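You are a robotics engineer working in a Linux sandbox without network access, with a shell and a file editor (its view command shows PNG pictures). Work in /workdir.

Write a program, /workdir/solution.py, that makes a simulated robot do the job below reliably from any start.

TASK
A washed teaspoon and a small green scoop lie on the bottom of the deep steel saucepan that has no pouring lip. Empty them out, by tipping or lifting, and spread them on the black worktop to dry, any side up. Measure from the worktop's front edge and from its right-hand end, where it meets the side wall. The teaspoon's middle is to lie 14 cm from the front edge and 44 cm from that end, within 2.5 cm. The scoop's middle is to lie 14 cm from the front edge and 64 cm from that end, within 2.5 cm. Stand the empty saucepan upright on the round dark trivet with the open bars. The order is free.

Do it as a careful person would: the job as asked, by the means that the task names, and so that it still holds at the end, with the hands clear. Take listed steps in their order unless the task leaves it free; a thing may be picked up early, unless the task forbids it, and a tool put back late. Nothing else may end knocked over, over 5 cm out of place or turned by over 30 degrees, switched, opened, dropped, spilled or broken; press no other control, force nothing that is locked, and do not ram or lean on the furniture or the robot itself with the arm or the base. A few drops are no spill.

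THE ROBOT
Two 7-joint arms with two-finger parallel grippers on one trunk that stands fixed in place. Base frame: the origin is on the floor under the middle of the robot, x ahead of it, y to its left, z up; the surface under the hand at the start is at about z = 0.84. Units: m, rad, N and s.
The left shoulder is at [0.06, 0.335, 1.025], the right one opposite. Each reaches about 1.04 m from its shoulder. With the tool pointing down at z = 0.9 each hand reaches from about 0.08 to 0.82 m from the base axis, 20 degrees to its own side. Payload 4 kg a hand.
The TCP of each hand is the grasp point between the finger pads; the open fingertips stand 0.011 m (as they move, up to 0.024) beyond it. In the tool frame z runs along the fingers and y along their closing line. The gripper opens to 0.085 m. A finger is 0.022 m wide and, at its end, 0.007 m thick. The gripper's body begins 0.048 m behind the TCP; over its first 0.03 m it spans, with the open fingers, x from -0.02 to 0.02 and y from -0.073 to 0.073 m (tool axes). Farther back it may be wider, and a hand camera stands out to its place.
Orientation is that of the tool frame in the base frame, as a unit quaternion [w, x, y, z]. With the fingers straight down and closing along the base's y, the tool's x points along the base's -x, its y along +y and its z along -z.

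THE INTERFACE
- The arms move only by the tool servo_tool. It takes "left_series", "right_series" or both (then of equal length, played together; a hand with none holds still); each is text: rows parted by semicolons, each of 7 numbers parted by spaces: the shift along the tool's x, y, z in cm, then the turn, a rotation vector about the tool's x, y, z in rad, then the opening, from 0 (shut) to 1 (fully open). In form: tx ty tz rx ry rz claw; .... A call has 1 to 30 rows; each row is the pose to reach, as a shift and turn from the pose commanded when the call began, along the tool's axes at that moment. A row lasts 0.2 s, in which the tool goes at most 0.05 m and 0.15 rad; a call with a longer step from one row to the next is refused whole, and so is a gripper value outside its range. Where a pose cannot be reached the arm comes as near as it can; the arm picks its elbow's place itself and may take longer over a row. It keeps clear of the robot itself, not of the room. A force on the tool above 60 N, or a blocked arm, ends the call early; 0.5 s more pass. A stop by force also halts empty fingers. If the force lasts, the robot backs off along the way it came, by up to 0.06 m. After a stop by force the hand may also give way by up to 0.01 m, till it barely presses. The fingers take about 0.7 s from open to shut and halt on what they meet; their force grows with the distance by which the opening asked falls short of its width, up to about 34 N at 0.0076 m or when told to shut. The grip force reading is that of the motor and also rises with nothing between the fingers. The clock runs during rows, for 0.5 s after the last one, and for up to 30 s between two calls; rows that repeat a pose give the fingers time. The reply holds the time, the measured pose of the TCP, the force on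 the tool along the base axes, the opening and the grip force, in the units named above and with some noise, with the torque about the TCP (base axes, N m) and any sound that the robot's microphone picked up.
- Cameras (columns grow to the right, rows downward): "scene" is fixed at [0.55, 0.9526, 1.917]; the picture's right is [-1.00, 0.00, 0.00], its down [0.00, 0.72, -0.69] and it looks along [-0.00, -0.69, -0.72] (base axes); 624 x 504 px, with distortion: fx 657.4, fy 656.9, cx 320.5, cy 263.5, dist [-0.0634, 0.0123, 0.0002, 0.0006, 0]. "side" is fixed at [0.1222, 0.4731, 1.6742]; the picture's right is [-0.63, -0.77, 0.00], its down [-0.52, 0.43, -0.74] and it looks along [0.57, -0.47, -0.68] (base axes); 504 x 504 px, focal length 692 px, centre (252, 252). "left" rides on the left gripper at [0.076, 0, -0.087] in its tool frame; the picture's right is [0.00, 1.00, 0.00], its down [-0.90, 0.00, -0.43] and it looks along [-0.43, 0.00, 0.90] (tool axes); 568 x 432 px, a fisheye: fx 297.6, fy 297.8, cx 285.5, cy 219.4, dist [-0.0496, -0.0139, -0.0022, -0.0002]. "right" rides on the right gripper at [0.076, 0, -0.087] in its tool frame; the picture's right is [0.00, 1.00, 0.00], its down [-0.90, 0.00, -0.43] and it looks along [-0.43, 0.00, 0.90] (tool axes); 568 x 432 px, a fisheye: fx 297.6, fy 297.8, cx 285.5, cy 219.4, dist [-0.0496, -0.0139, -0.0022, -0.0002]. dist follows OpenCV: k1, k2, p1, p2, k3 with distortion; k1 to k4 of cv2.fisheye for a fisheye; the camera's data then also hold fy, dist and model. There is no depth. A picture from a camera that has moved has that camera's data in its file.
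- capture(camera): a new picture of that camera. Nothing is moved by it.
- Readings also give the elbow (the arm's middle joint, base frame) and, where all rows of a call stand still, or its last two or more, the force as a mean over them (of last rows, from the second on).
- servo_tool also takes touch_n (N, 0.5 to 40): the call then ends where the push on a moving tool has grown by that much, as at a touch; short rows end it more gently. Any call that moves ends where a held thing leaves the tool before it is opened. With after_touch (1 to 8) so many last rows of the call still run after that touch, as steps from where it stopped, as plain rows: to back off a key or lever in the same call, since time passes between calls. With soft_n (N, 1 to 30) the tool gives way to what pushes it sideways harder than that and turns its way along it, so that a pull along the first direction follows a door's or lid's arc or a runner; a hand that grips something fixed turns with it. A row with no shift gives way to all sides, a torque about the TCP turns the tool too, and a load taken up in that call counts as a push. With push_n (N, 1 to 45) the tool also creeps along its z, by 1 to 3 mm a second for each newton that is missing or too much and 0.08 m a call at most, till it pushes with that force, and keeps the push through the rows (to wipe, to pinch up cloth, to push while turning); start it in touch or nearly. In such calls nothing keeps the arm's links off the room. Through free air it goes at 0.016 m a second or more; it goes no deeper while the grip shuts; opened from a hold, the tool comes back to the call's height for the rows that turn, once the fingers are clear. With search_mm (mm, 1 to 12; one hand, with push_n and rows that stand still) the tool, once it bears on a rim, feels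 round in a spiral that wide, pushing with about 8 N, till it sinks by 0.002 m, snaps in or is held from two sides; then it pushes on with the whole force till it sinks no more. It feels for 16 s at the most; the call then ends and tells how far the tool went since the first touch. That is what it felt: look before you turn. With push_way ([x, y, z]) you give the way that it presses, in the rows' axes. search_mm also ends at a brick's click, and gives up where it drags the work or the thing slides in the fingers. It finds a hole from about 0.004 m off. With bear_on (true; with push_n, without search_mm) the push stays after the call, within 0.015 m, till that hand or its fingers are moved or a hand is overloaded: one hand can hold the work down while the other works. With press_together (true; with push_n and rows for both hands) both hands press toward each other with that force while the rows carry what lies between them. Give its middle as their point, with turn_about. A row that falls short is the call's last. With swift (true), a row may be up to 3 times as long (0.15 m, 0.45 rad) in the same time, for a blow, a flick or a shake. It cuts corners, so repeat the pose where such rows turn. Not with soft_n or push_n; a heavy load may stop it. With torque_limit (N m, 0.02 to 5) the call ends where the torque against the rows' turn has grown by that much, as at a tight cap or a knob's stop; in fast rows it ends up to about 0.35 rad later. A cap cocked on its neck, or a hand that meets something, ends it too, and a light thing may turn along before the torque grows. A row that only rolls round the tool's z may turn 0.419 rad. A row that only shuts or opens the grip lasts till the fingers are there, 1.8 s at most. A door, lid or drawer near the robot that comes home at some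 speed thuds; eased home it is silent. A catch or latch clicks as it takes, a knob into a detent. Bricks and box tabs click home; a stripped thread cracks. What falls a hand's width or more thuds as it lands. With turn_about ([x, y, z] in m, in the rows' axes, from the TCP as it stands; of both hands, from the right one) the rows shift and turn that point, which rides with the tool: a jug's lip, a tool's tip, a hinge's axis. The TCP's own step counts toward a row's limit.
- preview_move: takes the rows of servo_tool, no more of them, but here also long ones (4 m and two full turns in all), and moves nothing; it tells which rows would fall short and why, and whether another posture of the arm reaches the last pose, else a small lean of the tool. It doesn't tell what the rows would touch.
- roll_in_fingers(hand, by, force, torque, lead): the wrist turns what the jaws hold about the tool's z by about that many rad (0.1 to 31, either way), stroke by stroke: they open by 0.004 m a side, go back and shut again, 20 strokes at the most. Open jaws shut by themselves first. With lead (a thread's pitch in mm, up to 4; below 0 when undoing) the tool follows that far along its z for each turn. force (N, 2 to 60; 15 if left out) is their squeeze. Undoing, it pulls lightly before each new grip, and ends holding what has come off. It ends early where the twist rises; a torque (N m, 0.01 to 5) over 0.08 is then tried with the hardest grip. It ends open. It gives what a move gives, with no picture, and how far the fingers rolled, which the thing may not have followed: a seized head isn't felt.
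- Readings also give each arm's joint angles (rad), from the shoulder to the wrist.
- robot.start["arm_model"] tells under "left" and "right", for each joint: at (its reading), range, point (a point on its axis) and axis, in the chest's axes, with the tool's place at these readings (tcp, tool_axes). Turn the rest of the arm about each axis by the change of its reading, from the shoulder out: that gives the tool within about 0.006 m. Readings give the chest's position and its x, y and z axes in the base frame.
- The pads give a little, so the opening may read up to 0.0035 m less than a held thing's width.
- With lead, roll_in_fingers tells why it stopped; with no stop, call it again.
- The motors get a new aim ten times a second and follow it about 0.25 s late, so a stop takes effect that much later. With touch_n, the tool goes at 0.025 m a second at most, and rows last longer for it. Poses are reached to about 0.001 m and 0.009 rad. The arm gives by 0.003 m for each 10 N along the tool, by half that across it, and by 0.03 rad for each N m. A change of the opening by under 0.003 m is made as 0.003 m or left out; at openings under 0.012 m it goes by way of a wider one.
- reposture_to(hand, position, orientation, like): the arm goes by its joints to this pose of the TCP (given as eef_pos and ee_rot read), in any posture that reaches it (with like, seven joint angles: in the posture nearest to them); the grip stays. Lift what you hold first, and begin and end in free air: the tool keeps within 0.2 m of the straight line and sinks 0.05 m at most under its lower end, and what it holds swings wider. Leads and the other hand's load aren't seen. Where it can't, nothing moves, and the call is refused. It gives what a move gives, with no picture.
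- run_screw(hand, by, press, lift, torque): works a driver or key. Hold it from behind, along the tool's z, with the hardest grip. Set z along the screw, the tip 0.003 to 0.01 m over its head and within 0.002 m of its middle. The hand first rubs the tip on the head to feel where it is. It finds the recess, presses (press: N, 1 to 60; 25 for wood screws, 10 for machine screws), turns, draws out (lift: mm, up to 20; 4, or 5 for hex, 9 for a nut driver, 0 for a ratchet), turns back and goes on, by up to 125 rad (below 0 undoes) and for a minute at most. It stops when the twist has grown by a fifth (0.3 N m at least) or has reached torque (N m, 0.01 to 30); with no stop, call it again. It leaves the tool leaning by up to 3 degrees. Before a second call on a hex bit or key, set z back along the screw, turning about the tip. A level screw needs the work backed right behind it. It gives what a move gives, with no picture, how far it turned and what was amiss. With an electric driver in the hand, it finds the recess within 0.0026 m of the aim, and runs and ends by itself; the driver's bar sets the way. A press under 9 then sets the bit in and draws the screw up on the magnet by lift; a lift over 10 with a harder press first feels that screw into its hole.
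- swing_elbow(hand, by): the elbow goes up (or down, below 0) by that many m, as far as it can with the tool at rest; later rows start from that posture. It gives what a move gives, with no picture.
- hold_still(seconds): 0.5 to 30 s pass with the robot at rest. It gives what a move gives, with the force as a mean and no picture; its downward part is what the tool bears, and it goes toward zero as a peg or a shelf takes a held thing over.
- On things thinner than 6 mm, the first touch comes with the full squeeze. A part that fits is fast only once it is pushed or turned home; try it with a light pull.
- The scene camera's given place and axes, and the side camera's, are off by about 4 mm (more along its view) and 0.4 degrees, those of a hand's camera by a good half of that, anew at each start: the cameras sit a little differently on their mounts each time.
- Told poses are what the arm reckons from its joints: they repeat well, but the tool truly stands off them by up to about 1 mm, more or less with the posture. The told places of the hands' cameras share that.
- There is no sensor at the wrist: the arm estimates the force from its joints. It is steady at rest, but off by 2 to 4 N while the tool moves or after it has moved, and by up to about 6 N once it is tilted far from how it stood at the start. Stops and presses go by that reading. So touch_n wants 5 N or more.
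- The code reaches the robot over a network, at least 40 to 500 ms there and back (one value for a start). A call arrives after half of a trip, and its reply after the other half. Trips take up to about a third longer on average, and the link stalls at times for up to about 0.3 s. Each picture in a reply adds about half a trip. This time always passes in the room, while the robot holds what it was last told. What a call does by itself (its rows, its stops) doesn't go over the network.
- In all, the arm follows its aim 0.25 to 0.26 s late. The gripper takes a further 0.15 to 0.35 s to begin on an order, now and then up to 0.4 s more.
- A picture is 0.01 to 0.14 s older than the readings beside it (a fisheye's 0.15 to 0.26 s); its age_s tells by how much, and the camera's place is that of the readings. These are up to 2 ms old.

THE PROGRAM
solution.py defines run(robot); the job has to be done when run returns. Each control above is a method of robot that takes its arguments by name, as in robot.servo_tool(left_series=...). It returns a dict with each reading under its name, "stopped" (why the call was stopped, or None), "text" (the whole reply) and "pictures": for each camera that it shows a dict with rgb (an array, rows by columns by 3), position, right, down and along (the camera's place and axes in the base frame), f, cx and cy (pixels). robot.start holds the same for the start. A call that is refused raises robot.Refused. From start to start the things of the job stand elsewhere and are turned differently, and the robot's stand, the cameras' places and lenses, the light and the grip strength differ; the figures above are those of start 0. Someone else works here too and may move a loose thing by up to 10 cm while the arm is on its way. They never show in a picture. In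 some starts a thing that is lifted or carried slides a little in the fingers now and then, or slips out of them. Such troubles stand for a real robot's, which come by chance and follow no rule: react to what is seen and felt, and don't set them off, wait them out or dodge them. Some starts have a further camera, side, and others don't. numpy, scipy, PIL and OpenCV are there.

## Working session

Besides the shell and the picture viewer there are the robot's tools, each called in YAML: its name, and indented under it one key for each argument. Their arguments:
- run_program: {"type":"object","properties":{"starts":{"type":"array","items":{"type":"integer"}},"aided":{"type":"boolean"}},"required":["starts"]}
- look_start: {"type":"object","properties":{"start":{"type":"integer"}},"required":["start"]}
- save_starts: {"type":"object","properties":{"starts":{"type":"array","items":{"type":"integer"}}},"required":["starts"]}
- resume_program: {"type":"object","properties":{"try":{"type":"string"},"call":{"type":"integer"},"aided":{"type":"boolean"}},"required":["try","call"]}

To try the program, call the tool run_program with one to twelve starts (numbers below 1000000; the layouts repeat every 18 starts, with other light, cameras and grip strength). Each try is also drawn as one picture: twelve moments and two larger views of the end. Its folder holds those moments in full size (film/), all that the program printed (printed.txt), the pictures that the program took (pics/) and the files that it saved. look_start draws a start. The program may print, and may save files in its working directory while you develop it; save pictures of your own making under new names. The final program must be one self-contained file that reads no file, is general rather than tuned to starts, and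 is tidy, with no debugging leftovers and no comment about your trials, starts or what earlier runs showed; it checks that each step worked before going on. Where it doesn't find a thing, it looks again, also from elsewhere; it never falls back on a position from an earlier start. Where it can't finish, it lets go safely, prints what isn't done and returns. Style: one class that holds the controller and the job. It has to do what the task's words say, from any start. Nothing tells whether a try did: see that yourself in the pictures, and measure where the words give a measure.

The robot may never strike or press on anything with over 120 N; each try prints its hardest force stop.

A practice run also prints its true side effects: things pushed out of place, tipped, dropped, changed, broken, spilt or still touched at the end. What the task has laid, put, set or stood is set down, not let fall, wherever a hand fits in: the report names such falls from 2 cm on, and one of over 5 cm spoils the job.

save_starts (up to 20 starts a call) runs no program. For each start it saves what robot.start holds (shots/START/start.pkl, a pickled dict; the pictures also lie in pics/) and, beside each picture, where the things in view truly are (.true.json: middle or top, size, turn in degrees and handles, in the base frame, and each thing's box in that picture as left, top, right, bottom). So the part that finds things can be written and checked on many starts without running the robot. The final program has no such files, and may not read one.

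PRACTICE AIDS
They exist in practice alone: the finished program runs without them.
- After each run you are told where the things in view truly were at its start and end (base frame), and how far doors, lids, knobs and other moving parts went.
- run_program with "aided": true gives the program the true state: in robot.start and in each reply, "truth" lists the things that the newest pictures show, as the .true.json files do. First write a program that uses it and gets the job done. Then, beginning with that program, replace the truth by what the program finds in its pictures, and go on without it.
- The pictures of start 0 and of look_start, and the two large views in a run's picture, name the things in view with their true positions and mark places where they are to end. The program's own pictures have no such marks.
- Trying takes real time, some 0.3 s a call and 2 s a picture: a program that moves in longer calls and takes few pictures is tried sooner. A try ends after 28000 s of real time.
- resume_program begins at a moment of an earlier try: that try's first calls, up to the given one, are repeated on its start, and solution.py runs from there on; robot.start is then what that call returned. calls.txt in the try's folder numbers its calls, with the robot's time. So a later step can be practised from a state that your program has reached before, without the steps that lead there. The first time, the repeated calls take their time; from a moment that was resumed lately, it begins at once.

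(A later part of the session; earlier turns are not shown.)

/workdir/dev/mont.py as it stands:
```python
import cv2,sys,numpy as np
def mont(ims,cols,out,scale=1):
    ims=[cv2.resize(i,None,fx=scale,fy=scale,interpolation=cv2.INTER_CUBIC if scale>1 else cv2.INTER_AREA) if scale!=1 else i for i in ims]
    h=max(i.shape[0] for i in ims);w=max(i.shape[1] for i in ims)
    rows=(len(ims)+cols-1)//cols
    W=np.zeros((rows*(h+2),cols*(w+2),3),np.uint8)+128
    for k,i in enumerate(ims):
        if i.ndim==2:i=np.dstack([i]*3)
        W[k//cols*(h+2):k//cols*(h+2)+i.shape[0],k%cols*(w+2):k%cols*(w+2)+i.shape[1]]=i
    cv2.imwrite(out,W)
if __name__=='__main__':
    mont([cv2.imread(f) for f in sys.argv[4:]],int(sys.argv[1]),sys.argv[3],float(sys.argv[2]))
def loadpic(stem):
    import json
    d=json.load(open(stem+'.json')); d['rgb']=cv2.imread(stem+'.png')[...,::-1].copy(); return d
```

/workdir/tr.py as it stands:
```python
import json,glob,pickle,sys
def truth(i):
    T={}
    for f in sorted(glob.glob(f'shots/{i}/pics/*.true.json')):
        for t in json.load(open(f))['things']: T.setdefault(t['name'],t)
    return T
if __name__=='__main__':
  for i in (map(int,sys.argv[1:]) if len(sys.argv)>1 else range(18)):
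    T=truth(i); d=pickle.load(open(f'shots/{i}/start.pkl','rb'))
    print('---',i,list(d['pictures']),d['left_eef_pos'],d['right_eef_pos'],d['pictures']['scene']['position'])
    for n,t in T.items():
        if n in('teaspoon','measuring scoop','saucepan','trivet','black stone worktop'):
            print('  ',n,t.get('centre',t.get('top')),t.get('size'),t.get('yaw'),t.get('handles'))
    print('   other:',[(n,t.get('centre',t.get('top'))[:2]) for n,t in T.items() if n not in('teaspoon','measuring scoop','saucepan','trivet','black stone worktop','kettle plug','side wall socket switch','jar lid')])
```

```bash
cd /workdir && sed -n 1,390p src/c_job.py
```

```text
class SaucepanJob:
    """Finds the things, plans the arms' moves, and does the job one checked step at a time."""

    def __init__(self, robot):
        self.robot = robot
        self.state = robot.start
        self.arms = {hand: self.read_arm(hand) for hand in HANDS}
        self.openings = {hand: min(self.width(hand), FULL_OPENING) for hand in HANDS}
        self.rests = {hand: self.joints(hand) for hand in HANDS}
        self.first_tools = {hand: self.tool(hand) for hand in HANDS}
        self.first_views = {name: self.view_of(name, robot.start)
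                            for name in robot.start["pictures"]}
        self.random = np.random.default_rng(0)
        self.worktop = self.clutter = None
        self.surveyed = False
        self.places = {}
        self.done = set()
        self.mishaps = 0

    # Readings and the arms' geometry

    def tool(self, hand):
        w, x, y, z = self.state[hand + "_ee_rot"]
        return pose(self.state[hand + "_eef_pos"], Rotation.from_quat([x, y, z, w]).as_rotvec())

    def joints(self, hand):
        return np.array(self.state[hand + "_joint angles"], float)

    def width(self, hand):
        return float(self.state[hand + "_width"])

    def upward_force(self, hand):
        return float(self.state[hand + "_wrist_force"][2])

    def read_arm(self, hand):
        model = self.state["arm_model"][hand]
        axes = np.array(self.state["chest axes"])
        chest = pose(self.state["chest position"], Rotation.from_matrix(axes.T).as_rotvec())
        tool_turn = Rotation.from_matrix(np.transpose(model["tool_axes"])).as_rotvec()
        return {
            "at": np.array(model["at"]),
            "range": np.array(model["range"]),
            "tool": chest @ pose(model["tcp"], tool_turn),
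            "points": carry(chest, np.array(model["point"])),
            "axes": np.array(model["axis"]) @ axes,
        }

    def shoulder(self, hand):
        return self.arms[hand]["points"][1]

    def chain(self, hand, joints):
        """The tool's pose and the joints' points and axes at given joint angles."""
        arm = self.arms[hand]
        angles = (joints - arm["at"])[..., None]
        turns = pose(arm["points"], arm["axes"] * angles) @ pose(-arm["points"])
        total, points, axes = np.eye(4), [], []
        for index in range(7):
            total = total @ turns[..., index, :, :]
            points.append(total[..., :3, :3] @ arm["points"][index] + total[..., :3, 3])
            axes.append(total[..., :3, :3] @ arm["axes"][index])
        return total @ arm["tool"], np.stack(points, -2), np.stack(axes, -2)

    def solve(self, hand, joints, targets, rounds, freedom=1.0):
        """The joint angles that reach poses by the least motion, and by how much they miss."""
        for _ in range(rounds + 1):
            reached = joints
            tool, points, axes = self.chain(hand, joints)
            error = np.concatenate([targets[..., :3, 3] - tool[..., :3, 3],
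                                    turn_of(targets @ np.linalg.inv(tool))], -1)
            columns = np.concatenate([np.cross(axes, tool[..., None, :3, 3] - points), axes], -1)
            weighted = columns * np.reshape(freedom, (-1, 1))
            normal = np.swapaxes(columns, -1, -2) @ weighted + 1e-4 * np.eye(6)
            step = (weighted @ np.linalg.solve(normal, error[..., None]))[..., 0]
            joints = joints + step / np.maximum(np.abs(step).max(-1, keepdims=True) / 0.4, 1)
            joints[..., 3] = joints[..., 3].clip(0.05)
        return reached, np.abs(error).max(-1)

    def posture(self, hand, targets, elbow):
        """Elbow-up joint angles for poses, with the upper arm rolled by a given angle."""
        wrists = wrist_of(targets) - self.shoulder(hand)
        upward = np.sign(self.arms[hand]["axes"][0][2])
        joints = np.tile([0.0, 0.6, elbow, 1.2, 0.0, 1.0, 0.0], (len(targets), 1))
        joints[:, 0] = upward * np.arctan2(wrists[:, 1], wrists[:, 0])
        joints[:, 6] = heading_of(np.linalg.inv(self.chain(hand, joints)[0]) @ targets)
        return wrap(self.solve(hand, joints, targets, 12, (1, 1, 0, 1, 1, 1, 1))[0])

    def limbs(self, hand, joints):
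        """The tool's pose, and points along the arm from the shoulder to the TCP."""
        tool, points, _ = self.chain(hand, joints)
        knots = np.concatenate([points[..., 1::2, :], tool[..., None, :3, 3]], -2)
        shares = np.linspace(0, 1, 6)[1:, None]
        line = knots[..., :-1, None, :] * (1 - shares) + knots[..., 1:, None, :] * shares
        return tool, line.reshape(*line.shape[:-3], -1, 3)

    def load_cost(self, hand, track, pans):
        """A cost for the load on the shoulder of an arm that bears the pan along a track."""
        tool, points, _ = self.chain(hand, track)
        places = np.stack([points[..., 3, :], points[..., 5, :], tool[..., :3, 3],
                           pans[..., :3, 3]], -2)
        levers = np.linalg.norm((places - points[..., 1:2, :])[..., :2], axis=-1)
        reserve = SHOULDER_LIMIT - (levers @ MASSES).max(1)
        return np.where(reserve > 0, 3 * (0.2 - reserve).clip(0), np.inf)

    # Free room

    def room_gap(self, points):
        """How far points are from the walls, the wall cupboards and other things on the worktop."""
        x, y, z = np.moveaxis(inside(self.worktop, points), -1, 0)
        rows = np.round((x + OVERREACH) / CELL).astype(int).clip(0, self.clutter.shape[0] - 1)
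        columns = np.round(y / CELL).astype(int).clip(0, self.clutter.shape[1] - 1)
        return np.minimum.reduce([y - WALL_FITTINGS, DEPTH - x,
                                  block_gap(CUPBOARD_FRONT - x, CUPBOARD_BOTTOM - z),
                                  block_gap(self.clutter[rows, columns], z - CLUTTER_HEIGHT)])

    def arm_gap(self, hand, joints, other_joints):
        """How far an arm is from the room, from what may stand under it and from the other arm."""
        tool, line = self.limbs(hand, joints)
        other = self.limbs(OTHER[hand], other_joints)[1]
        links = line[..., :-2, :]
        return np.minimum.reduce([
            self.room_gap(links).min(-1) - LINK_RADIUS,
            links[..., 2].min(-1) - TOP - PAN_HEIGHT - LINK_RADIUS + 0.03,
            self.room_gap(carry(tool, hand_points(0.06)[::3])).min(-1),
            np.linalg.norm(line[..., None, :] - other, axis=-1).min((-1, -2)) - ARMS_APART,
        ])

    def follow(self, hand, paths, elbow):
        """The joint angles along tool paths, and a cost for nearing limits: infinite past one."""
        joints, track, worst = self.posture(hand, paths[:, 0], elbow), [], 0
        for index in range(paths.shape[1]):
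            joints, error = self.solve(hand, joints, paths[:, index], 4)
            track.append(joints)
            worst = np.maximum(worst, error)
        track = np.stack(track, 1)
        low, high = self.arms[hand]["range"].T
        slack = np.minimum(track - low, high - track).min((1, 2))
        gap = self.arm_gap(hand, track, self.rests[OTHER[hand]]).min(1)
        swing = np.abs(np.diff(track, axis=1, prepend=track[:, :1])).max((1, 2))
        strain = 2 * (0.5 - slack).clip(0) + 15 * (0.05 - gap).clip(0) + 2 * (swing - 0.4).clip(0)
        possible = (worst < 0.002) & (slack > 0.15) & (gap > 0.015) & (swing < 0.8)
        return track, np.where(possible, strain, np.inf)

    def choose(self, paths, costs, allowed=None, pans=None, batches=6):
        """The best of some tool paths that an arm can follow: its hand, index and first posture."""
        # After mishaps some chance is mixed in, so that a way that fails isn't tried for ever.
        costs = costs + self.random.random(len(costs)) * min(0.3 * self.mishaps, 1.0)
        queues = {}
        for hand in HANDS:
            spans = np.linalg.norm(wrist_of(paths) - self.shoulder(hand), axis=-1)
            near = np.flatnonzero((spans.min(1) > WRIST_REACH[0]) & (spans.max(1) < WRIST_REACH[1]))
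            queues[hand] = near[np.argsort(costs[near] + 5 * (spans[near].max(1) - 0.68).clip(0))]
        for elbow, batch in product((0.0, 0.6, -0.6), range(batches)):
            options = []
            for hand, queue in queues.items():
                picks = queue[batch * 150:][:150]
                if len(picks) and allowed:
                    picks = picks[allowed(picks)]
                if len(picks):
                    track, total = self.follow(hand, paths[picks], elbow)
                    if pans is not None:
                        total += self.load_cost(hand, track, pans[picks])
                    way = np.abs(track[:, 0] - self.joints(hand)).max(1)
                    total += costs[picks] + 0.15 * way + 0.3 * self.is_out(OTHER[hand])
                    best = total.argmin()
                    options.append((total[best], hand, picks[best], track[best, 0]))
            if options and min(options)[0] < np.inf:
                return min(options)[1:]
        return None

    # Moves

    def is_out(self, hand):
        return np.abs(self.tool(hand) - self.chain(hand, self.rests[hand])[0]).max() > 0.03

    def holds(self, hand):
        return self.openings[hand] == 0 and self.width(hand) > 0.001

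    def servo(self, hand, targets, **options):
        steps = np.linalg.inv(self.tool(hand)) @ targets
        claw = np.full((len(steps), 1), min(self.openings[hand] / FULL_OPENING, 1.0))
        rows = np.hstack([100 * steps[:, :3, 3], turn_of(steps), claw])
        series = "; ".join(" ".join(f"{number:.4f}" for number in row) for row in rows)
        self.state = self.robot.servo_tool(**{hand + "_series": series}, **options)

    def move(self, hand, targets, step=0.03, **options):
        """Takes the tool through poses till something stops it; tells whether it got to the end."""
        rows = [self.tool(hand)]
        for target in np.reshape(targets, (-1, 4, 4)):
            change = np.linalg.inv(rows[-1]) @ target
            size = max(np.linalg.norm(change[:3, 3]), np.linalg.norm(turn_of(change)) / 4)
            rows += list(between(rows[-1], target, np.linspace(0, 1, int(size / step) + 2)[1:]))
        for first in range(1, len(rows), 30):
            part = np.array(rows[first:first + 30])
            self.servo(hand, part, **options)
            if self.state["stopped"] or np.linalg.norm((self.tool(hand) - part[-1])[:3, 3]) > 0.012:
                return False
        return True

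    def go(self, hand, targets, step=0.03, **options):
        """A move that has to reach its end."""
        if not self.move(hand, targets, step, **options):
            reason = self.state["stopped"] or "out of reach"
            raise RuntimeError(f"the {hand} hand fell short ({reason})")

    def grip(self, hand, opening):
        if abs(opening - self.openings[hand]) > 0.001:
            self.openings[hand] = opening
            self.servo(hand, self.tool(hand)[None])

    def take(self, hand, name, narrowest, widest):
        """Shuts the fingers on a thing; opens them again if what they hold isn't of its width."""
        opening = self.openings[hand]
        self.grip(hand, 0.0)
        if not (self.holds(hand) and narrowest < self.width(hand) < widest):
            self.grip(hand, opening)
            raise RuntimeError(f"the fingers missed the {name}")

    def reposture(self, hand, joints, splits=2):
        target = self.chain(hand, joints)[0]
        x, y, z, w = Rotation.from_matrix(target[:3, :3]).as_quat().tolist()
        try:
            self.state = self.robot.reposture_to(hand=hand, position=target[:3, 3].tolist(),
                                                 orientation=[w, x, y, z], like=joints.tolist())
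        except self.robot.Refused:
            if not splits:
                raise
            self.reposture(hand, (self.joints(hand) + joints) / 2, splits - 1)
            self.reposture(hand, joints, splits - 1)
        if self.state["stopped"]:
            raise RuntimeError(f"the {hand} arm was stopped on its way ({self.state['stopped']})")

    def travel(self, hand, goal):
        """Takes an empty hand to a posture by the joints, over two others where it has to."""
        direct = np.linspace(self.joints(hand), goal, 4)
        low, high = self.arms[hand]["range"].T
        spread = np.outer((0, 1, 1, 0), (0.5, 1, 0.3, 1, 0.3, 1, 0))
        for count, scale in ((1, 0.0), (150, 0.15), (150, 0.3), (300, 0.5)):
            detours = scale * spread * self.random.standard_normal((count, 4, 7))
            routes = (direct + detours).clip(low, high)
            tracks = np.linspace(routes[:, :-1], routes[:, 1:], 14, axis=2).reshape(count, -1, 7)
            points = carry(self.chain(hand, tracks)[0], hand_points(self.openings[hand])[::2])
            gaps = [self.arm_gap(hand, tracks, self.joints(OTHER[hand])),
                    points[..., 2].min(-1) - TOP - 0.03]
            if "pan" in self.places:
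                gaps.append(pan_gap(self.places["pan"], points).min(-1))
            free = np.all([gap.min(1) > min(0.025, *gap[0, [0, -1]]) - 0.003 for gap in gaps], 0)
            if free.any():
                lengths = np.linalg.norm(np.diff(routes[free], axis=1), axis=-1).sum(1)
                for joints in routes[free][lengths.argmin(), 1:] if scale else [goal]:
                    self.reposture(hand, joints)
                return
        raise RuntimeError(f"there is no free way for the {hand} arm")

    def park(self, hand):
        if self.is_out(hand):
            self.travel(hand, self.rests[hand])

    def bring(self, hand, joints, opening):
        """Gets the other arm out of the way and this one to a posture."""
        self.park(OTHER[hand])
        self.travel(hand, joints)
        self.grip(hand, opening)

    def choose_rests(self):
        """Picks for each arm a folded posture, as far out to its own side as the room allows."""
        for hand, side in zip(HANDS, (1, -1)):
            over_shoulder = flat(*self.shoulder(hand)[:2], TOP + 0.31, -side * degrees(-30, 30, 5))
            joints = self.posture(hand, over_shoulder @ shift(0.31) @ aim(0), 0.0)
            gaps = self.arm_gap(hand, joints, self.rests[OTHER[hand]])
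            self.rests[hand] = joints[np.minimum(gaps, 0.03).argmax()]

    def let_go(self):
        """Sets down whatever a hand holds, and lifts the hands clear."""
        self.state = self.robot.hold_still(seconds=0.5)
        for hand in HANDS:
            if self.holds(hand):
                drop = shift(z=TOP - self.tool(hand)[2, 3])
                self.move(hand, drop @ self.tool(hand), 0.003, touch_n=7)
                self.grip(hand, self.width(hand) + 0.02)
            height = self.tool(hand)[2, 3] - TOP
            if height < 0.14:
                self.move(hand, shift(z=0.15 - height) @ self.tool(hand), 0.005, touch_n=20)

    # Looking

    def view_of(self, camera, reply):
        view = make_view(reply["pictures"][camera])
        if camera in HANDS:
            fingers_and_body = hand_blocks(np.clip(self.width(camera), 0, FULL_OPENING))[:13]
            view = without(view, self.tool(camera), fingers_and_body, 4)
        return view

    def snap(self, camera):
        return self.view_of(camera, self.robot.capture(camera=camera))

    def look(self, spot, points, distance, tried=(), slant=0.0):
        """A hand's view of points about a spot, near a given slant, from a place not yet tried."""
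        headings, slants = combinations(degrees(0, 345, 15), degrees(-10, 50, 10))
        tools = aim(headings, slants + CAMERA_PITCH - 0.17)
        eyes = spot[:3, 3] - distance * aim(headings, slants)[:, :3, 2]
        tools[:, :3, 3] = eyes - tools[:, :3, :3] @ CAMERA_PLACE
        as_at_first = carry(self.first_tools["left"] @ np.linalg.inv(tools), points)
        shown = sample(self.first_views["left"], "grey", as_at_first)[1].mean(1)
        costs = 2 * np.abs(slants - slant) + 4 * (1 - shown)
        for view in tried:
            costs += 3 * (np.linalg.norm(eyes - view["place"], axis=1) < 0.09)
        plan = self.choose(tools[:, None], costs)
        if plan is None:
            raise RuntimeError("no hand can get a view of the place")
        hand, _, joints = plan
        self.bring(hand, joints, FULL_OPENING)
        return self.snap(hand)

    def detect(self, name, view, near=None, reach=0.09):
        """The pose of a thing in a view, or None, and whether the view leaves no doubt about it."""
        if name == "pan":
            found, rim, handle = detect_pan(view, self.worktop)
            return (found if rim > 0.65 else None), rim > 0.8 and handle > 0.6
        if "pan" in self.places:
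            view = floor_and_worktop(view, self.places["pan"])
        if name == "trivet":
            found, score = detect_trivet(view, self.worktop)
            return (found if score > 0.35 else None), score > 0.55
        detector = detect_teaspoon if name == "teaspoon" else detect_scoop
        found, score = detector(view, flat(*near[:2, 3], self.floor_under(near)), reach)
        found[2, 3] = self.floor_under(found)
        return (found if score > 0.35 else None), score > 0.45

    def in_pan(self, place):
        return apart(place, self.places["pan"]) < PAN_INSIDE

    def floor_under(self, place):
        if self.in_pan(place):
            return self.places["pan"][2, 3] + PAN_FLOOR
        return TOP + TRIVET_HEIGHT * (apart(place, self.places["trivet"]) < TRIVET_RADIUS)

    def find(self, name, hints=()):
        """Finds a thing from close above: where it was, at hinted places, then all over."""
        known = [self.places[name]] if name in self.places else []
        queue = [*known, *hints, *known, *(self.worktop @ shift(x, y) for x, y in SEARCH_SPOTS)]
        points, distance = circle(TRIVET_RADIUS if name == "trivet" else 0.07, 0.0, 12), 0.26
        if name == "pan":
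            points = np.vstack([circle(PAN_RADIUS, PAN_HEIGHT, 12), handle_edge(1)[:8]])
            distance = 0.30
        tried = []
        while queue and len(tried) < 14:
            spot = queue.pop(0)
            try:
                view = self.look(spot, carry(spot, points), distance, tried)
            except RuntimeError:
                self.let_go()
                continue
            tried.append(view)
            found, sure = self.detect(name, view, spot, 0.16)
            if found is None:
                continue
            if sure and apart(found, spot) < 0.06:
                self.places[name] = found
                return view
            if sum(apart(found, pose(old["place"])) < 0.15 for old in tried) < 3:
                queue.insert(0, found)
        raise RuntimeError(f"the {name} was not found")

    def find_worktop(self):
        """Finds the worktop roughly, with the hands turned if need be; gives the views it took."""
        views = dict(self.first_views)
        for _ in range(3):
            worktop = search_worktop(views.values())
            if worktop is not None:
                self.worktop, self.clutter = worktop, clutter_gaps([], worktop, None)
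                return views
            for hand in HANDS:
                roll = -np.sign(self.joints(hand)[6]) * 1.2
                self.go(hand, self.tool(hand) @ flat(0, 0, 0, roll))
            views = {camera: self.snap(camera) for camera in views}
        raise RuntimeError("the worktop's edges were not found")

    def survey(self):
        """Measures the worktop, finds the trivet and the pan, and maps what else stands about."""
        views = self.find_worktop()
        close = [views.pop(hand) for hand in HANDS]
        for name in ("pan", "trivet"):
            sightings = [self.detect(name, view) for view in [*views.values(), *close]]
            for found, _ in sorted(sightings, key=lambda sighting: not sighting[1]):
                if found is not None:
                    self.places.setdefault(name, found)
        self.choose_rests()
        along = np.arange(0.05, 0.75, 0.03)
```

```bash
cd /workdir && sed -n 390,750p src/c_job.py
```

```text
        along = np.arange(0.05, 0.75, 0.03)
        border = carry(self.worktop, np.vstack([vec(0, along, 0), vec(0.6 * along, 0, 0)]))
        for x, y in MEASURING_SPOTS:
            close.append(self.look(self.worktop @ shift(x, y), border, 0.4, close[2:]))
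            refined = refine_worktop(close, self.worktop)
            if refined is not None:
                self.worktop = refined
                break
        close += [self.find("trivet"), self.find_pan()]
        self.clutter = clutter_gaps(close, self.worktop, self.places["pan"])
        self.surveyed = True
        return close[-1]

    def find_pan(self):
        """Finds the pan, and how it rests on the worktop or the trivet; gives a view from above."""
        views = [self.find("pan")]
        pan = self.places["pan"]
        raised = pan[2, 3] > TOP + TRIVET_HEIGHT / 2
        if raised or apart(pan, self.places["trivet"]) < SIDE_BY_SIDE:
            if not self.look_under(pan, views) and not raised:
                self.find("trivet")

        def fit(stance):
            return sum(sum(fit_pan(view, self.worktop, stance, UPRIGHT)[1:]) for view in views)

        self.places["pan"] = max(stances(pan, self.places["trivet"]), key=fit)
        return views[0]

    def look_under(self, pan, views):
        """Adds slanting views of the pan till the trivet is seen under it; tells whether it is."""
        rings = [detect_ring(views[0], self.worktop, pan)]
        for _ in range(3):
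            views.append(self.look(pan, carry(pan, np.vstack(pan_blocks())[::4]), 0.33, views, 0.7))
            rings.append(detect_ring(views[-1], self.worktop, pan))
            ring, score = max(rings, key=lambda sighting: sighting[1])
            if score > 0.55:
                self.places["trivet"] = ring
                return True
        return False

    def spot_trivet(self, view):
        """Follows the trivet if a view shows it moved; tells whether the view shows it at all."""
        found, sure = self.detect("trivet", view)
        if sure and apart(found, self.places["trivet"]) > 0.015:
            self.places["trivet"] = found
        return sure

    def check_pan(self, view):
        """Makes sure that the pan has not been moved; gives its pose as a view shows it."""
        found = fit_pan(view, self.worktop, self.places["pan"], AT_REST)[0]
        view = without_walls(view, self.worktop)
        rim = outline_fit(view, rim_outline(), found[None], 0.002, least=0.15)[0]
        if rim < 0.4 or apart(found, self.places["pan"]) > 0.012:
            raise RuntimeError("the pan is no longer where it was")
        return found

    # The utensils

    def goal(self, name):
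        return self.worktop @ shift(*GOALS[name])

    def check_laid(self, name):
        """Looks whether a utensil that was laid down lies at its goal."""
        self.done.discard(name)
        self.find(name, [self.places["pan"]])
        place = self.places[name]
        if apart(place, self.goal(name)) < LAID_WITHIN and not self.in_pan(place):
            self.done.add(name)

    def grasps(self, name):
        """The best ways to take a utensil where it lies: holds, openings, widths and costs."""
        place, pan = self.places[name], self.places["pan"]
        others = [carry(self.places[other], utensil_points(other)) for other in GOALS
                  if other != name and other in self.places]
        found = []
        for grip, (offset, slack, price) in product(GRIPS[name], JAW_SETTINGS):
            along, width, highest, skew, grip_price = grip
            opening = width + 2 * slack
            twists = np.linspace(-skew, skew, 5 if skew > 0.3 else 3)
            flip, twist, tilt, lean = combinations((0, np.pi), twists, *[degrees(-36, 36, 6)] * 2)
            holds = flat(along, 0, 0.008, flip + twist) @ shift(y=offset) @ aim(0, tilt, lean)
            points, shut = hand_points(opening), hand_points(width)
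            lowest = carry(holds, np.vstack([points, shut]))[..., 2].min(1)
            holds = holds @ shift(z=(lowest - 0.001) / -holds[:, 2, 2])
            tips = (holds @ shift(z=shut[:, 2].max()))[:, 2, 3]
            placed = carry(place @ holds, points)
            gaps = pan_gap(pan, placed, self.in_pan(place)).min(1)
            costs = (price + grip_price + 0.6 * np.abs(tilt) + 1.5 * np.abs(lean)
                     + 0.6 * np.abs(twist) + 150 * (0.011 - gaps).clip(0))
            for other in others:
                fingertips = placed[:, points[:, 2] > 0.015, None]
                nearest = np.linalg.norm(fingertips - other, axis=-1).min((1, 2))
                costs += 150 * (0.012 - nearest).clip(0)
            keep = (gaps > 0.002) & (tips < highest)
            found += [(hold, opening, width, cost) for hold, cost in zip(holds[keep], costs[keep])]
        found.sort(key=lambda grasp: grasp[-1])
        return [grasp for grasp in found if grasp[-1] < found[0][-1] + 1.3 + 0.2 * self.mishaps]

    def plan_fetch(self, name, grasps, pan, batches=6):
        """A plan to lay a utensil at its goal with the pan standing at a given pose, or None."""
        place, lifts = self.places[name], [PAN_HEIGHT + 0.015, 0.03]
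        high = shift(z=lifts[0])
        if self.in_pan(place):
            place, lifts = pan @ np.linalg.inv(self.places["pan"]) @ place, lifts[:1]
        turns, lifts = combinations(degrees(-90, 90, 30), lifts)
        goals = flat(*self.goal(name)[:3, 3], heading_of(place) + turns)
        across = between(shift(z=lifts) @ place, shift(z=lifts + place[2, 3] - TOP) @ goals,
                         np.linspace(0, 1, 8))
        starts = np.broadcast_to([high @ place, place], (len(goals), 2, 4, 4))
        ways = np.concatenate([starts, across, goals[:, None], (high @ goals)[:, None]], axis=1)
        gaps = pan_gap(pan, carry(ways[:, 2:], utensil_points(name))).min(2)
        free = np.flatnonzero(gaps.min(1) > np.minimum(0.008, gaps[:, 0] - 0.001))
        if not grasps or not len(free):
            return None
        grasp, way = combinations(np.arange(len(grasps)), free)
        holds, openings, widths, costs = map(np.array, zip(*grasps))
        paths = ways[way] @ holds[grasp, None]

        def clears_pan(picks):
            return pan_gap(pan, carry(paths[picks, 3:], hand_points(0.05))).min((1, 2)) > 0.008

        costs = costs[grasp] + 0.3 * np.abs(turns[way]) + 4 * lifts[way]
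        plan = self.choose(paths, costs, clears_pan, batches=batches)
        if plan is None:
            return None
        hand, index, joints = plan
        return hand, joints, paths[index], openings[grasp[index]], widths[grasp[index]]

    def check_in_pan(self, name, view):
        """Makes sure that neither the pan nor a utensil in it has been moved."""
        self.check_pan(view)
        place = self.places[name]
        shown = sample(view, "grey", carry(place[None], utensil_points(name)))[1].all()
        found, sure = self.detect(name, view, self.places["pan"])
        if shown and sure and apart(found, place) > 0.02:
            raise RuntimeError(f"the {name} is no longer where it was")

    def fetch(self, name, hand, joints, path, opening, width):
        """Picks a utensil up, lays it at its goal and looks where it lies."""
        above, grasp, *across, goal, away = path
        self.bring(hand, joints, opening)
        if self.in_pan(self.places[name]):
            self.check_in_pan(name, self.snap(hand))
        self.go(hand, [above, shift(z=0.006) @ grasp], 0.005, touch_n=8)
        self.move(hand, shift(z=-0.005) @ grasp, 0.0015, touch_n=6)
        # The fingertips are to end on the floor when shut, though they swing and may stand aslant.
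        lowest = [carry(grasp, hand_points(span))[:, 2].min() for span in (opening, width)]
        height = self.tool(hand)[2, 3] + max(lowest[0] - lowest[1] + 0.0005, -0.0015)
        self.go(hand, shift(z=0.005) @ self.tool(hand))
        self.go(hand, shift(z=height - grasp[2, 3]) @ grasp)
        self.take(hand, name, width / 2 - 0.003, width + 0.008)
        self.go(hand, across[0], 0.015)
        self.go(hand, [*across[1:], shift(z=0.015) @ goal], 0.025)
        if not self.holds(hand):
            raise RuntimeError(f"the {name} slipped out")
        self.move(hand, shift(z=-0.005) @ goal, 0.002, touch_n=6)
        self.grip(hand, opening)
        self.places[name] = self.goal(name)
        self.move(hand, [shift(z=0.02) @ goal, away], 0.02)
        self.check_laid(name)

    # The pan

    def stand(self):
        """Where the pan is to stand: on the trivet's middle, but clear of the back wall."""
        x, y, z = inside(self.worktop, self.places["trivet"][:3, 3])
        return self.worktop @ shift(min(x, DEPTH - PAN_RADIUS - 0.009), y, z)

    def pan_ways(self, pan, ends, lift):
        """The poses for which a hand takes the pan to each of some ends; which ways are free."""
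        sag = PAN_INSIDE * tilt_of(pan)
        start = shift(z=max(TOP + lift + sag - pan[2, 3], 0.012)) @ pan
        across = between(start, shift(z=TOP + lift - ends[:, 2, 3]) @ ends, np.linspace(0, 1, 10))
        high = shift(z=0.07)
        starts = np.broadcast_to([high @ pan, pan], (len(ends), 2, 4, 4))
        ways = np.concatenate([starts, across, ends[:, None], (high @ ends)[:, None]], axis=1)
        gaps = self.room_gap(carry(ways[:, 1:-1], np.vstack(pan_blocks()))).min(2)
        return ways, gaps.min(1) > np.minimum(0.004, gaps[:, 0] - 0.002)

    def plan_carry(self, pan, batches=6):
        """A plan to take the pan by its handle from a given pose to the trivet, or None."""
        turns = degrees(-120, 120, 8)
        ends = flat(*self.stand()[:3, 3], heading_of(pan) + turns)
        ways, free = self.pan_ways(pan, ends, TRIVET_HEIGHT + 0.026)
        goals = np.array([self.goal(name)[:3, 3] for name in GOALS])
        overhang = np.array([(0.07 - pan_gap(end, goals).min()).clip(0) for end in ends])
        ways, costs = ways[free], (0.3 * np.abs(turns) + 10 * overhang)[free]
        plan = self.choose(ways @ HANDLE_HOLD, costs, pans=ways, batches=batches)
        if plan is None:
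            return None
        hand, index, joints = plan
        return hand, joints, ways[index]

    def set_pan_down(self, hand, end, opening):
        """Lowers the pan till it touches and on till the hand no longer bears it, and leaves it."""
        if not self.holds(hand):
            raise RuntimeError("the pan slipped out")
        hanging = self.upward_force(hand)
        self.move(hand, shift(z=-0.003) @ end, 0.002, touch_n=7)
        for _ in range(6):
            if self.upward_force(hand) < hanging + PAN_WEIGHT:
                self.go(hand, shift(z=-0.003) @ self.tool(hand))
        self.grip(hand, opening)
        self.move(hand, shift(z=0.07) @ self.tool(hand), 0.015)

    def carry_pan(self, hand, joints, way):
        """Carries the pan by its handle toward the trivet, watching both, and sets it down."""
        above, start, lifted, *_, over, _, _ = way
        self.bring(hand, joints, HANDLE_OPENING)
        self.check_pan(self.snap(hand))
        self.go(hand, [above, start] @ HANDLE_HOLD, 0.005, touch_n=8)
        seen = np.linalg.inv(self.tool(hand)) @ self.check_pan(self.snap(hand))
        self.take(hand, "pan's handle", 0.014, 0.03)
        pan = lifted
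        self.go(hand, pan @ HANDLE_HOLD, 0.006)
        for _ in range(20):
            view = self.snap(hand)
            sag = measure_sag(view, self.worktop, self.tool(hand) @ seen)
            hold = sagging(-sag) @ HANDLE_HOLD
            self.places["pan"] = self.tool(hand) @ np.linalg.inv(hold)
            self.spot_trivet(view)
            stop = flat(*self.stand()[:2, 3], over[2, 3], heading_of(over))
            if np.abs(self.tool(hand) - pan @ hold).max() > 0.02:
                self.go(hand, pan @ hold, 0.006)
            # A pan that has slid far is set down and taken anew while there is room for that.
            if np.allclose(pan, stop) or (sag > 0.1 and apart(pan, stop) > SIDE_BY_SIDE + 0.01):
                break
            turn = np.linalg.norm(turn_of(np.linalg.inv(pan) @ stop))
            legs = np.ceil(max(apart(pan, stop) / 0.06, turn / 0.35, 1))
            pan = between(pan, stop, [1 / legs])[0]
            self.go(hand, pan @ hold, 0.012)
        height = TOP + TRIVET_HEIGHT * np.allclose(pan, stop)
        self.places["pan"] = flat(*pan[:2, 3], height, heading_of(pan))
        self.set_pan_down(hand, self.places["pan"] @ hold, HANDLE_OPENING)

    def turning_ways(self):
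        """The free ways to set the pan down turned, by its place, the most promising first."""
        pan, trivet = self.places["pan"], self.places["trivet"]
        x, y, turns = combinations((-0.04, 0, 0.05), (-0.06, 0, 0.06), degrees(-175, 175, 14))
        spots = carry(self.worktop, inside(self.worktop, pan[:3, 3]) + vec(x, y, 0))
        ends = flat(spots[:, 0], spots[:, 1], TOP, heading_of(pan) + turns)
        lift = 0.022 + TRIVET_HEIGHT * (apart(pan, trivet) < SIDE_BY_SIDE)
        ways, free = self.pan_ways(pan, ends, lift)
        free &= apart(ends, trivet) > SIDE_BY_SIDE + 0.01
        free &= inside(self.worktop, spots)[:, 0] > 0.13
        for name, length in LENGTHS.items():
            free &= apart(ends, self.goal(name)) > PAN_RADIUS + length / 2 + 0.02
            if not self.in_pan(self.places[name]):
                free &= apart(ends, self.places[name]) > PAN_RADIUS + length / 2 + 0.02
        # The handle is to point at the shoulder of the arm that will carry the pan to the trivet.
        shoulder = min(map(self.shoulder, HANDS), key=lambda point: apart(pose(point), trivet))
        askew = wrap(heading_of(ends) - np.arctan2(*(shoulder - spots).T[1::-1]))
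        costs = np.abs(askew) + 6 * np.hypot(x, y) + 0.1 * np.abs(turns)
        return ways[free][np.argsort(costs[free])]

    def plan_turn(self, serves):
        """A plan to move the pan by its rim, if possible to a pose that serves the next step."""
        angle, side, tilt = combinations(degrees(50, 310, 20), (-1, 1), degrees(-12, 12, 12))
        holds = flat(0, 0, 0, angle) @ shift(*RIM_HOLD) @ aim(side * np.pi / 2, tilt)
        costs = np.abs(np.sin(angle)) + 2 * np.abs(tilt)
        plans = []
        for way in self.turning_ways():
            paths = way @ holds[:, None]
            plan = self.choose(paths, costs, pans=np.broadcast_to(way, paths.shape))
            if plan:
                hand, index, joints = plan
                plans.append((hand, joints, paths[index], way[-2]))
                if serves(way[-2]):
                    return plans[-1]
        if not plans:
            raise RuntimeError("no hand can take the pan by its rim")
        self.mishaps += 1
        return plans[self.random.integers(len(plans))]

    def turn_pan(self, hand, joints, path, pan):
        """Lifts the pan a little by its rim and sets it down at another pose."""
        above, grasp, *across, end, _ = path
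        self.bring(hand, joints, RIM_OPENING)
        self.check_pan(self.snap(hand))
        self.go(hand, [above, grasp], 0.005, touch_n=8)
        self.check_pan(self.snap(hand))
        self.take(hand, "pan's rim", 0.0, 0.011)
        self.go(hand, across[0], 0.006)
        self.go(hand, across[1:], 0.015)
        self.places["pan"] = pan
        self.set_pan_down(hand, end, RIM_OPENING)

    # The job

    def take_stock(self):
        """Looks where the pan and the utensils still to be laid are; gives the view of the pan."""
        self.done.discard("pan")
        view = self.find_pan() if self.surveyed else self.survey()
        pan = self.places["pan"]
        if apart(pan, self.stand()) < STOOD_WITHIN:
            self.done.add("pan")
        for name in GOALS:
            if name not in self.done:
                found, sure = self.detect(name, view, pan, 0.05)
                if sure and self.in_pan(found):
                    self.places[name] = found
                else:
                    self.find(name, [pan, self.goal(name)])
        return view

    def step(self):
        """Does the next thing that is needed; tells whether all was seen to be in place."""
        view = self.take_stock()
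        pan = self.places["pan"]
        grasps = {name: self.grasps(name) for name in GOALS if name not in self.done}
        for name in grasps:
            plan = self.plan_fetch(name, grasps[name], pan)
            if plan:
                self.fetch(name, *plan)
                return False
        stuck = [name for name in grasps if self.in_pan(self.places[name])]
        if stuck:
            self.turn_pan(*self.plan_turn(
                lambda end: any(self.plan_fetch(name, grasps[name], end, 1) for name in stuck)))
        elif "pan" not in self.done:
            if apart(pan, self.places["trivet"]) > SIDE_BY_SIDE and not self.spot_trivet(view):
                self.find("trivet")
            plan = self.plan_carry(pan)
            if plan:
                self.carry_pan(*plan)
            else:
                self.turn_pan(*self.plan_turn(lambda end: self.plan_carry(end, 1)))
        elif grasps:
            raise RuntimeError(f"no hand can take the {' or the '.join(grasps)}")
        else:
            for name in GOALS:
                self.check_laid(name)
        return self.done == {*GOALS, "pan"}

    def work(self):
        """Repeats steps till all is in place or too much has gone wrong, then clears the hands."""
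        troubles = (RuntimeError, ValueError, self.robot.Refused)
        for _ in range(MOST_STEPS):
            try:
                if self.mishaps > MOST_MISHAPS or self.step():
                    break
            except troubles as trouble:
                print(f"Trouble: {trouble}.")
                self.mishaps += 1
                self.let_go()
        if self.worktop is not None:
            for hand in HANDS:
                try:
                    self.park(hand)
                except troubles as trouble:
                    print(f"The {hand} arm stays where it is: {trouble}.")
        left = [name for name in (*GOALS, "pan") if name not in self.done]
        print(f"Not in place: the {', the '.join(left)}." if left else "All is in place.")


def run(robot):
    SaucepanJob(robot).work()
```

```bash
cd /workdir && cat dev/sab.py && cat dev/tail.py && cat dev/lg.py && cat dev/ed.py && ls runs | tail -8 && ls runs/035_start14 | head -20
```

```text
MODE = "__MODE__"
_Dev = DevJob
class DevJob(_Dev):
    offs = [(0.03, 0.0), (-0.03, 0.10), (-0.13, 0.03), (0.0, -0.06), (-0.06, 0.06)]
    blind = False
    drops = 0
    def plan_carry(s, pan, batches=6):
        if "B" in MODE and batches == 6 and s.offs and not s.blind:
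            true = s.places["trivet"]; s.places["trivet"] = shift(*s.offs[0]) @ true
            plan = super().plan_carry(pan, batches)
            if plan:
                say(f"SABOTAGE trivet belief off by {s.offs[0]}"); s.offs = s.offs[1:]; s.blind = True
            else:
                s.places["trivet"] = true
            return plan
        return super().plan_carry(pan, batches)
    def spot_trivet(s, view):
        return False if s.blind else super().spot_trivet(view)
    def carry_pan(s, *a):
        try: super().carry_pan(*a)
        finally: s.blind = False
    def grasps(s, name):
        if "A" in MODE and name == "scoop" and s.in_pan(s.places[name]) and s.mishaps < 2:
            real = s.places[name]; pan = s.places["pan"]
            # grasps as if the scoop lay along the wall, on its nearer side
            side = np.sign(inside(real, pan[:3, 3])[1])
            s.places["pan"] = flat(*(real @ shift(-0.004, side * 0.061))[:2, 3], pan[2, 3], heading_of(pan))
            found = super().grasps(name); s.places["pan"] = pan
            return [g for g in found if pan_gap(pan, carry(real @ g[0], hand_points(g[1])), True).min() > 0.003]
        return super().grasps(name)
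    def move(s, hand, targets, step=0.03, **o):
        if "C" in MODE and step == 0.002 and sys._getframe(1).f_code.co_name == "fetch" and s.drops % 3 < 2:
            s.drops += 1; say("SABOTAGE drop")
            T = shift(0.03, 0.0, 0.07) @ s.tool(hand)
            super().move(hand, [T, T @ pose(turn=(0.9 * (-1) ** s.drops, 0, 0))], 0.02)
            s.grip(hand, 0.06); super().move(hand, shift(z=0.03) @ T, 0.02)
            raise RuntimeError("sabotage drop")
        if "C" in MODE and step == 0.002 and sys._getframe(1).f_code.co_name == "fetch": s.drops += 1
        return super().move(hand, targets, step, **o)


if "D" in MODE:
    MOST_STEPS = 80
    _Dev2 = DevJob
    class DevJob(_Dev2):
        left = {"teaspoon": int(MODE.split("D")[1][0]), "scoop": int(MODE.split("D")[1][1])}
        dice = np.random.default_rng(int(MODE.split("D")[1][2:] or 0))
        def go(s, hand, targets, step=0.03, **o):
            f = sys._getframe(1)
            while f.f_code.co_name == "go": f = f.f_back
            if f.f_code.co_name == "fetch" and step == 0.025 and s.left[f.f_locals["name"]] > 0:
                name = f.f_locals["name"]; pan = s.places["pan"]; hold = np.linalg.inv(s.places[name]) @ f.f_locals["grasp"]
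                way = np.arctan2(*(s.goal(name) - pan)[1::-1, 3]) + s.dice.uniform(-0.7, 0.7)
                radius = s.dice.uniform(0.03, 0.12)
                T = s.tool(hand); high = shift(z=max(0, pan[2, 3] + PAN_FLOOR + PAN_HEIGHT + 0.015 + hold[2, 3] - T[2, 3])) @ T
                middle = (high @ np.linalg.inv(hold))[:2, 3]
                to = shift(*(pan[:2, 3] + radius * np.array([np.cos(way), np.sin(way)]) - middle)) @ high
                super().move(hand, [high, to], 0.025)
                s.left[name] -= 1; s.grip(hand, 0.05); s.robot.hold_still(seconds=1.0)
                t = {t["name"]: t for t in s.robot.capture(camera=hand)["truth"]}.get(TRUE_NAMES[name])
                say(f"DROP {name} r{radius:.3f} -> " + (f"r{np.hypot(*(t['centre'][:2] - pan[:2, 3])):.3f} z{np.array(t['foot_top_z']) - TOP} tilt{t['tilt']} mis{s.mishaps}" if t else "unseen"))
                s.mishaps = 0
                raise RuntimeError("sabotage drop")
            return super().go(hand, targets, step, **o)


import pickle, sys, time, traceback
np.set_printoptions(precision=3, suppress=True, linewidth=220)
USE_TRUTH = __USE_TRUTH__
TRUE_NAMES = {"pan": "saucepan", "trivet": "trivet", "teaspoon": "teaspoon", "scoop": "measuring scoop"}


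def true_pose(name, t):
    yaw = np.radians(t["yaw"])
    if name == "pan":
        return flat(*t["centre"][:2], t["foot_top_z"][0], yaw) @ shift(-0.083)
    if name == "trivet":
        return flat(*t["centre"][:2], t["foot_top_z"][1], yaw)
    h = np.array(t["handles"][0]) - t["centre"]
    return flat(*t["centre"][:2], t["foot_top_z"][0], np.arctan2(h[1], h[0]))


class Spy:
    def __init__(s, robot):
        s.r = robot; s.start = robot.start; s.Refused = robot.Refused; s.n = 0; s.truth = {}; s.fresh = {}; s.clock = 0
        s.note(robot.start)
    def note(s, rep):
        if rep.get("truth") is not None and rep.get("pictures"):
            s.fresh = {t["name"]: t for t in rep["truth"]}; s.truth.update(s.fresh)
        s.clock = rep.get("clock", s.clock)
    def __getattr__(s, k):
        def call(**kw):
            s.n += 1
            try:
                rep = getattr(s.r, k)(**kw)
            except s.Refused as x:
                say(f"#{s.n} REFUSED {k} {x}"); raise
            s.note(rep)
            h = kw.get("hand") or ("left" if "left_series" in kw else "right")
            if k != "capture":
                extra = [l for l in rep["text"].split("\n") if not l.startswith(("left_", "right_", "chest", "clock", "left joints", "right joints", "stopped"))]
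                LOG.append(f"#{s.n} t{s.clock:.1f} {k[:5]} {h[0]} {kw.get('touch_n','')} p{np.array(rep[h+'_eef_pos'])} F{np.array(rep[h+'_wrist_force']).round(1)} M{np.array(rep[h+'_moment']).round(2)} w{rep[h+'_width']} g{rep[h+'_grip_force']} q{np.array(rep[h+'_joint angles']).round(2)} {(rep['stopped'] or '')[:70]} {extra or ''}")
                if rep["stopped"] and not kw.get("touch_n"): say(f"#{s.n} STOP {rep['stopped']}")
            return rep
        return call


LOG, SHOTS_LOG = [], []
def say(t): LOG.append("> " + t)


class DevJob(SaucepanJob):
    def snap(s, cam):
        v = super().snap(cam); v["n"] = s.robot.n
        SHOTS_LOG.append(dict(n=s.robot.n, cam=cam, width=s.width(cam) if cam in HANDS else None, truth=dict(s.robot.fresh), places=dict(s.places), worktop=s.worktop, why=sys._getframe(1).f_code.co_name + "/" + sys._getframe(2).f_code.co_name))
        LOG.append(f"#{s.robot.n} snap {cam} {SHOTS_LOG[-1]['why']} eye{v['place']} " + " ".join(f"{k}{np.array(s.robot.fresh[m]['centre'])}y{s.robot.fresh[m]['yaw']}t{s.robot.fresh[m]['tilt']}" for k, m in TRUE_NAMES.items() if m in s.robot.fresh))
        return v
    def detect(s, name, view, *a):
        found, sure = super().detect(name, view, *a); t = s.robot.fresh.get(TRUE_NAMES[name]); err = None
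        if t and found is not None:
            D = np.linalg.inv(true_pose(name, t)) @ found; err = np.r_[D[:3, 3] * 1000, np.degrees(heading_of(D))].round(0)
        LOG.append(f"   detect {name} #{view.get('n')} {None if found is None else found[:3, 3]} sure {sure} err {err}")
        if USE_TRUTH and "n" in view:
            if t is None or (a and name in GOALS and apart(true_pose(name, t), a[0]) > (a[1] if len(a) > 1 else 0.09) + 0.04): return None, False
            return true_pose(name, t), True
        return found, sure
    def fetch(s, name, hand, joints, path, opening, width):
        g = path[1]; say(f"#{s.robot.n} fetch {name}/{hand[0]} tilt{np.degrees(np.arccos(min(1,-g[2,2]))):.0f} ln{np.degrees(np.arcsin(g[2,1])):.0f} o{opening*1000:.0f} w{width*1000:.0f} gap{1000*pan_gap(s.places['pan'],carry(g,hand_points(opening)),s.in_pan(g)).min():.0f}")
        super().fetch(name, hand, joints, path, opening, width)
    def turn_pan(s, hand, joints, path, pan):
        d = inside(s.places["pan"], path[1][:3, 3]); say(f"#{s.robot.n} turn/{hand[0]} at{np.degrees(np.arctan2(d[1],d[0])):.0f} tilt{np.degrees(np.arccos(min(1,-path[1][2,2]))):.0f} by{np.degrees(wrap(heading_of(pan)-heading_of(s.places['pan']))):.0f} to{pan[:2,3]}")
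        super().turn_pan(hand, joints, path, pan)
    def check_pan(s, view):
        found = fit_pan(view, s.worktop, s.places["pan"], (0.004, 0.004, 0.002, 0, 0, 0.02))[0]
        rim = outline_fit(without_walls(view, s.worktop), rim_outline(), found[None], 0.002, least=0.15)[0]
        LOG.append(f"   detect check #{view['n']} {rim:.2f} {1000*apart(found, s.places['pan']):.0f}"); return super().check_pan(view)
    def find_pan(s):
        v = super().find_pan(); t = s.robot.truth.get("saucepan"); p = s.places["pan"]
        if t: LOG.append(f"   detect PAN z{p[2,3]:.3f} tilt{np.degrees(tilt_of(p)):.0f}/{t['tilt']}")
        return v
    def carry_pan(s, hand, joints, path):
        say(f"#{s.robot.n} carry/{hand[0]} by{np.degrees(wrap(heading_of(path[-1])-heading_of(path[0]))):.0f}")
        super().carry_pan(hand, joints, path)
    def let_go(s):
        LOG.append("LET GO " + str(sys.exc_info()[1])); super().let_go()


_measure_sag = measure_sag
def measure_sag(view, worktop, pan):
    a = _measure_sag(view, worktop, pan); t = SHOTS_LOG[-1]["truth"].get("saucepan", {})
    LOG.append(f"   detect sag {np.degrees(a):.1f} t{t.get('tilt')} f{t.get('foot_top_z', [0])[0]}"); return a


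_detect_ring = detect_ring
def detect_ring(view, worktop, pan):
    r, sc = _detect_ring(view, worktop, pan); t = SHOTS_LOG[-1]["truth"].get("trivet")
    LOG.append(f"   detect ring #{view.get('n')} {sc:.2f} {t and ((r[:2, 3] - t['centre'][:2]) * 1000).round(0)}"); return r, sc


def run(robot):
    job = DevJob(Spy(robot))
    try:
        job.work()
    except Exception:
        say(traceback.format_exc()); traceback.print_exc()
    finally:
        open("log.txt", "w").write("\n".join(LOG) + "\n")
        pickle.dump(dict(shots=SHOTS_LOG, clutter=job.clutter, worktop=job.worktop, start_truth=robot.start.get("truth")), open("log.pkl", "wb"))
import sys,re
# lg.py run [from to] : compact log
f=f'/workdir/runs/{sys.argv[1]}/log.txt'; a,b=(int(sys.argv[2]),int(sys.argv[3])) if len(sys.argv)>3 else (None,None)
n=0
for l in open(f):
    l=l.rstrip(); m=re.match(r'(> )?#(\d+)',l)
    if m: n=int(m.group(2))
    l=re.sub(r'\s+',' ',l).replace('[ ','[').replace(' ]',']')
    if a is None:
        if l.startswith(('>','LET')): print(l[:110])
        elif l.startswith(' detect') and '#None' not in l:
            l=re.sub(r'\[[^\]]*\] sure ','',l,count=1)[8:].replace('True err ','').replace('False err','?').replace('. ',' ').replace('.]',']').replace('-0 ','0 ').replace('teaspoon','sp').replace('scoop','sc').replace('trivet','tr').replace('None sure ? None','-').replace('check','ck')
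            print(l,end='; ')
    elif a<=n<=b: print(l[:250])
print()
A,B,C,T='/workdir/src/a_head.py','/workdir/src/b_see.py','/workdir/src/c_job.py','/workdir/dev/tail.py'
def sub(f,a,b,n=1):
    s=open(f).read(); assert s.count(a)>=1,(f,a); open(f,'w').write(s.replace(a,b) if n==0 else s.replace(a,b,n))
def between_(f,a,b,new):
    s=open(f).read(); i=s.index(a); j=s.index(b,i); open(f,'w').write(s[:i]+new+s[j:])
029_start2012
030_start2012
031_start2012
032_start2012
033_start4
034_start6
035_start14
035_start15
calls.txt
film
film.png
log.pkl
log.txt
pics
printed.txt
solution.py
```

```bash
cd /workdir && cat dev/harness.py
```

```text
import sys,pickle,glob,json,time; sys.path.insert(0,'/workdir/dev'); sys.path.insert(0,'/workdir')
for _f in sorted(glob.glob('/workdir/src/[a-y]_*.py')): exec(open(_f).read())
from mont import *
from tr import truth
np.set_printoptions(precision=4,suppress=True,linewidth=200)
def true_frame(T):
    w=T['black stone worktop']; return flat(*w['top'],np.radians(w['yaw']+90))@shift(-0.34,-0.89)
def true_pan(T):
    p=T['saucepan']; return flat(*p['centre'][:2],p['foot_top_z'][0],np.radians(p['yaw']))@shift(-0.083)
def true_trivet(T):
    p=T['trivet']; return flat(*p['centre'][:2],0.858,np.radians(p['yaw']))
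def tool_of(d,h):
    q=d[h+'_ee_rot']; return pose(d[h+'_eef_pos'],Rotation.from_quat([*q[1:],q[0]]).as_rotvec())
def start_views(i,cams=('left','right','scene','side')):
    d=pickle.load(open(f'/workdir/shots/{i}/start.pkl','rb')); V=[]
    for c in cams:
        if c not in d['pictures']: continue
        v=make_view(d['pictures'][c]); v['name']=c
        if c in HANDS: v=without(v,tool_of(d,c),hand_blocks(0.085)[:13],4)
        V.append(v)
    return d,V
def hand_view(stem,opening=0.085):
    p=loadpic(stem); v=make_view(p); v['rgb']=p['rgb']
    if v['fisheye']:
        Rc=np.column_stack([[0,1,0],[-0.9035,0,-0.4286],[-0.4286,0,0.9035]]); T=np.eye(4); T[:3,:3]=v['axes'].T@Rc.T; T[:3,3]=v['place']-T[:3,:3]@CAMERA_PLACE
        v['tool']=T; v=without(v,T,hand_blocks(opening)[:13],4)
    return v
def diff(A,B):
    D=np.linalg.inv(B)@A; return np.r_[D[:3,3]*1000,np.degrees(turn_of(D))].round(1)
SHOTS=list(range(36))+[52,70]
def draw(im,v,pts,col,r=1):
    px,ok=project(v,pts.reshape(-1,3))
    for p in px[ok]: cv2.circle(im,(int(round(p[0]*4)),int(round(p[1]*4))),r*2,col,-1,cv2.LINE_AA,2)
def gam(rgb,g=0.6): return (255*(np.asarray(rgb)/255.)**g).astype(np.uint8)[...,::-1].copy()
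SPOON=np.vstack([s[0] for s in spoon_outlines()]); SCOOP=np.vstack([circle(0.014,0.012,20)-(0.026,0,0),vec(np.linspace(-0.01,0.04,10),0,0.012)])
TRUE_NAMES = {"pan": "saucepan", "trivet": "trivet", "teaspoon": "teaspoon", "scoop": "measuring scoop"}
def true_pose(name, t):
    yaw = np.radians(t["yaw"])
    if name == "pan": return flat(*t["centre"][:2], t["foot_top_z"][0], yaw) @ shift(-0.083)
    if name == "trivet": return flat(*t["centre"][:2], t["foot_top_z"][1], yaw)
    h = np.array(t["handles"][0]) - t["centre"]
    return flat(*t["centre"][:2], t["foot_top_z"][0], np.arctan2(h[1], h[0]))
def run_shots(run):
    L=pickle.load(open(f'/workdir/runs/{run}/log.pkl','rb')); pics=sorted(p for p in glob.glob(f'/workdir/runs/{run}/pics/*.png') if not p.split('/')[-1].startswith('000'))
    for s,p in zip(L['shots'],pics):
        assert p.endswith(s['cam']+'.png'); s['stem']=p[:-4]; s['run']=run
    return L['shots']
def shot_view(s): return hand_view(s['stem'],min(max(s['width'] or 0,0),0.085))
```

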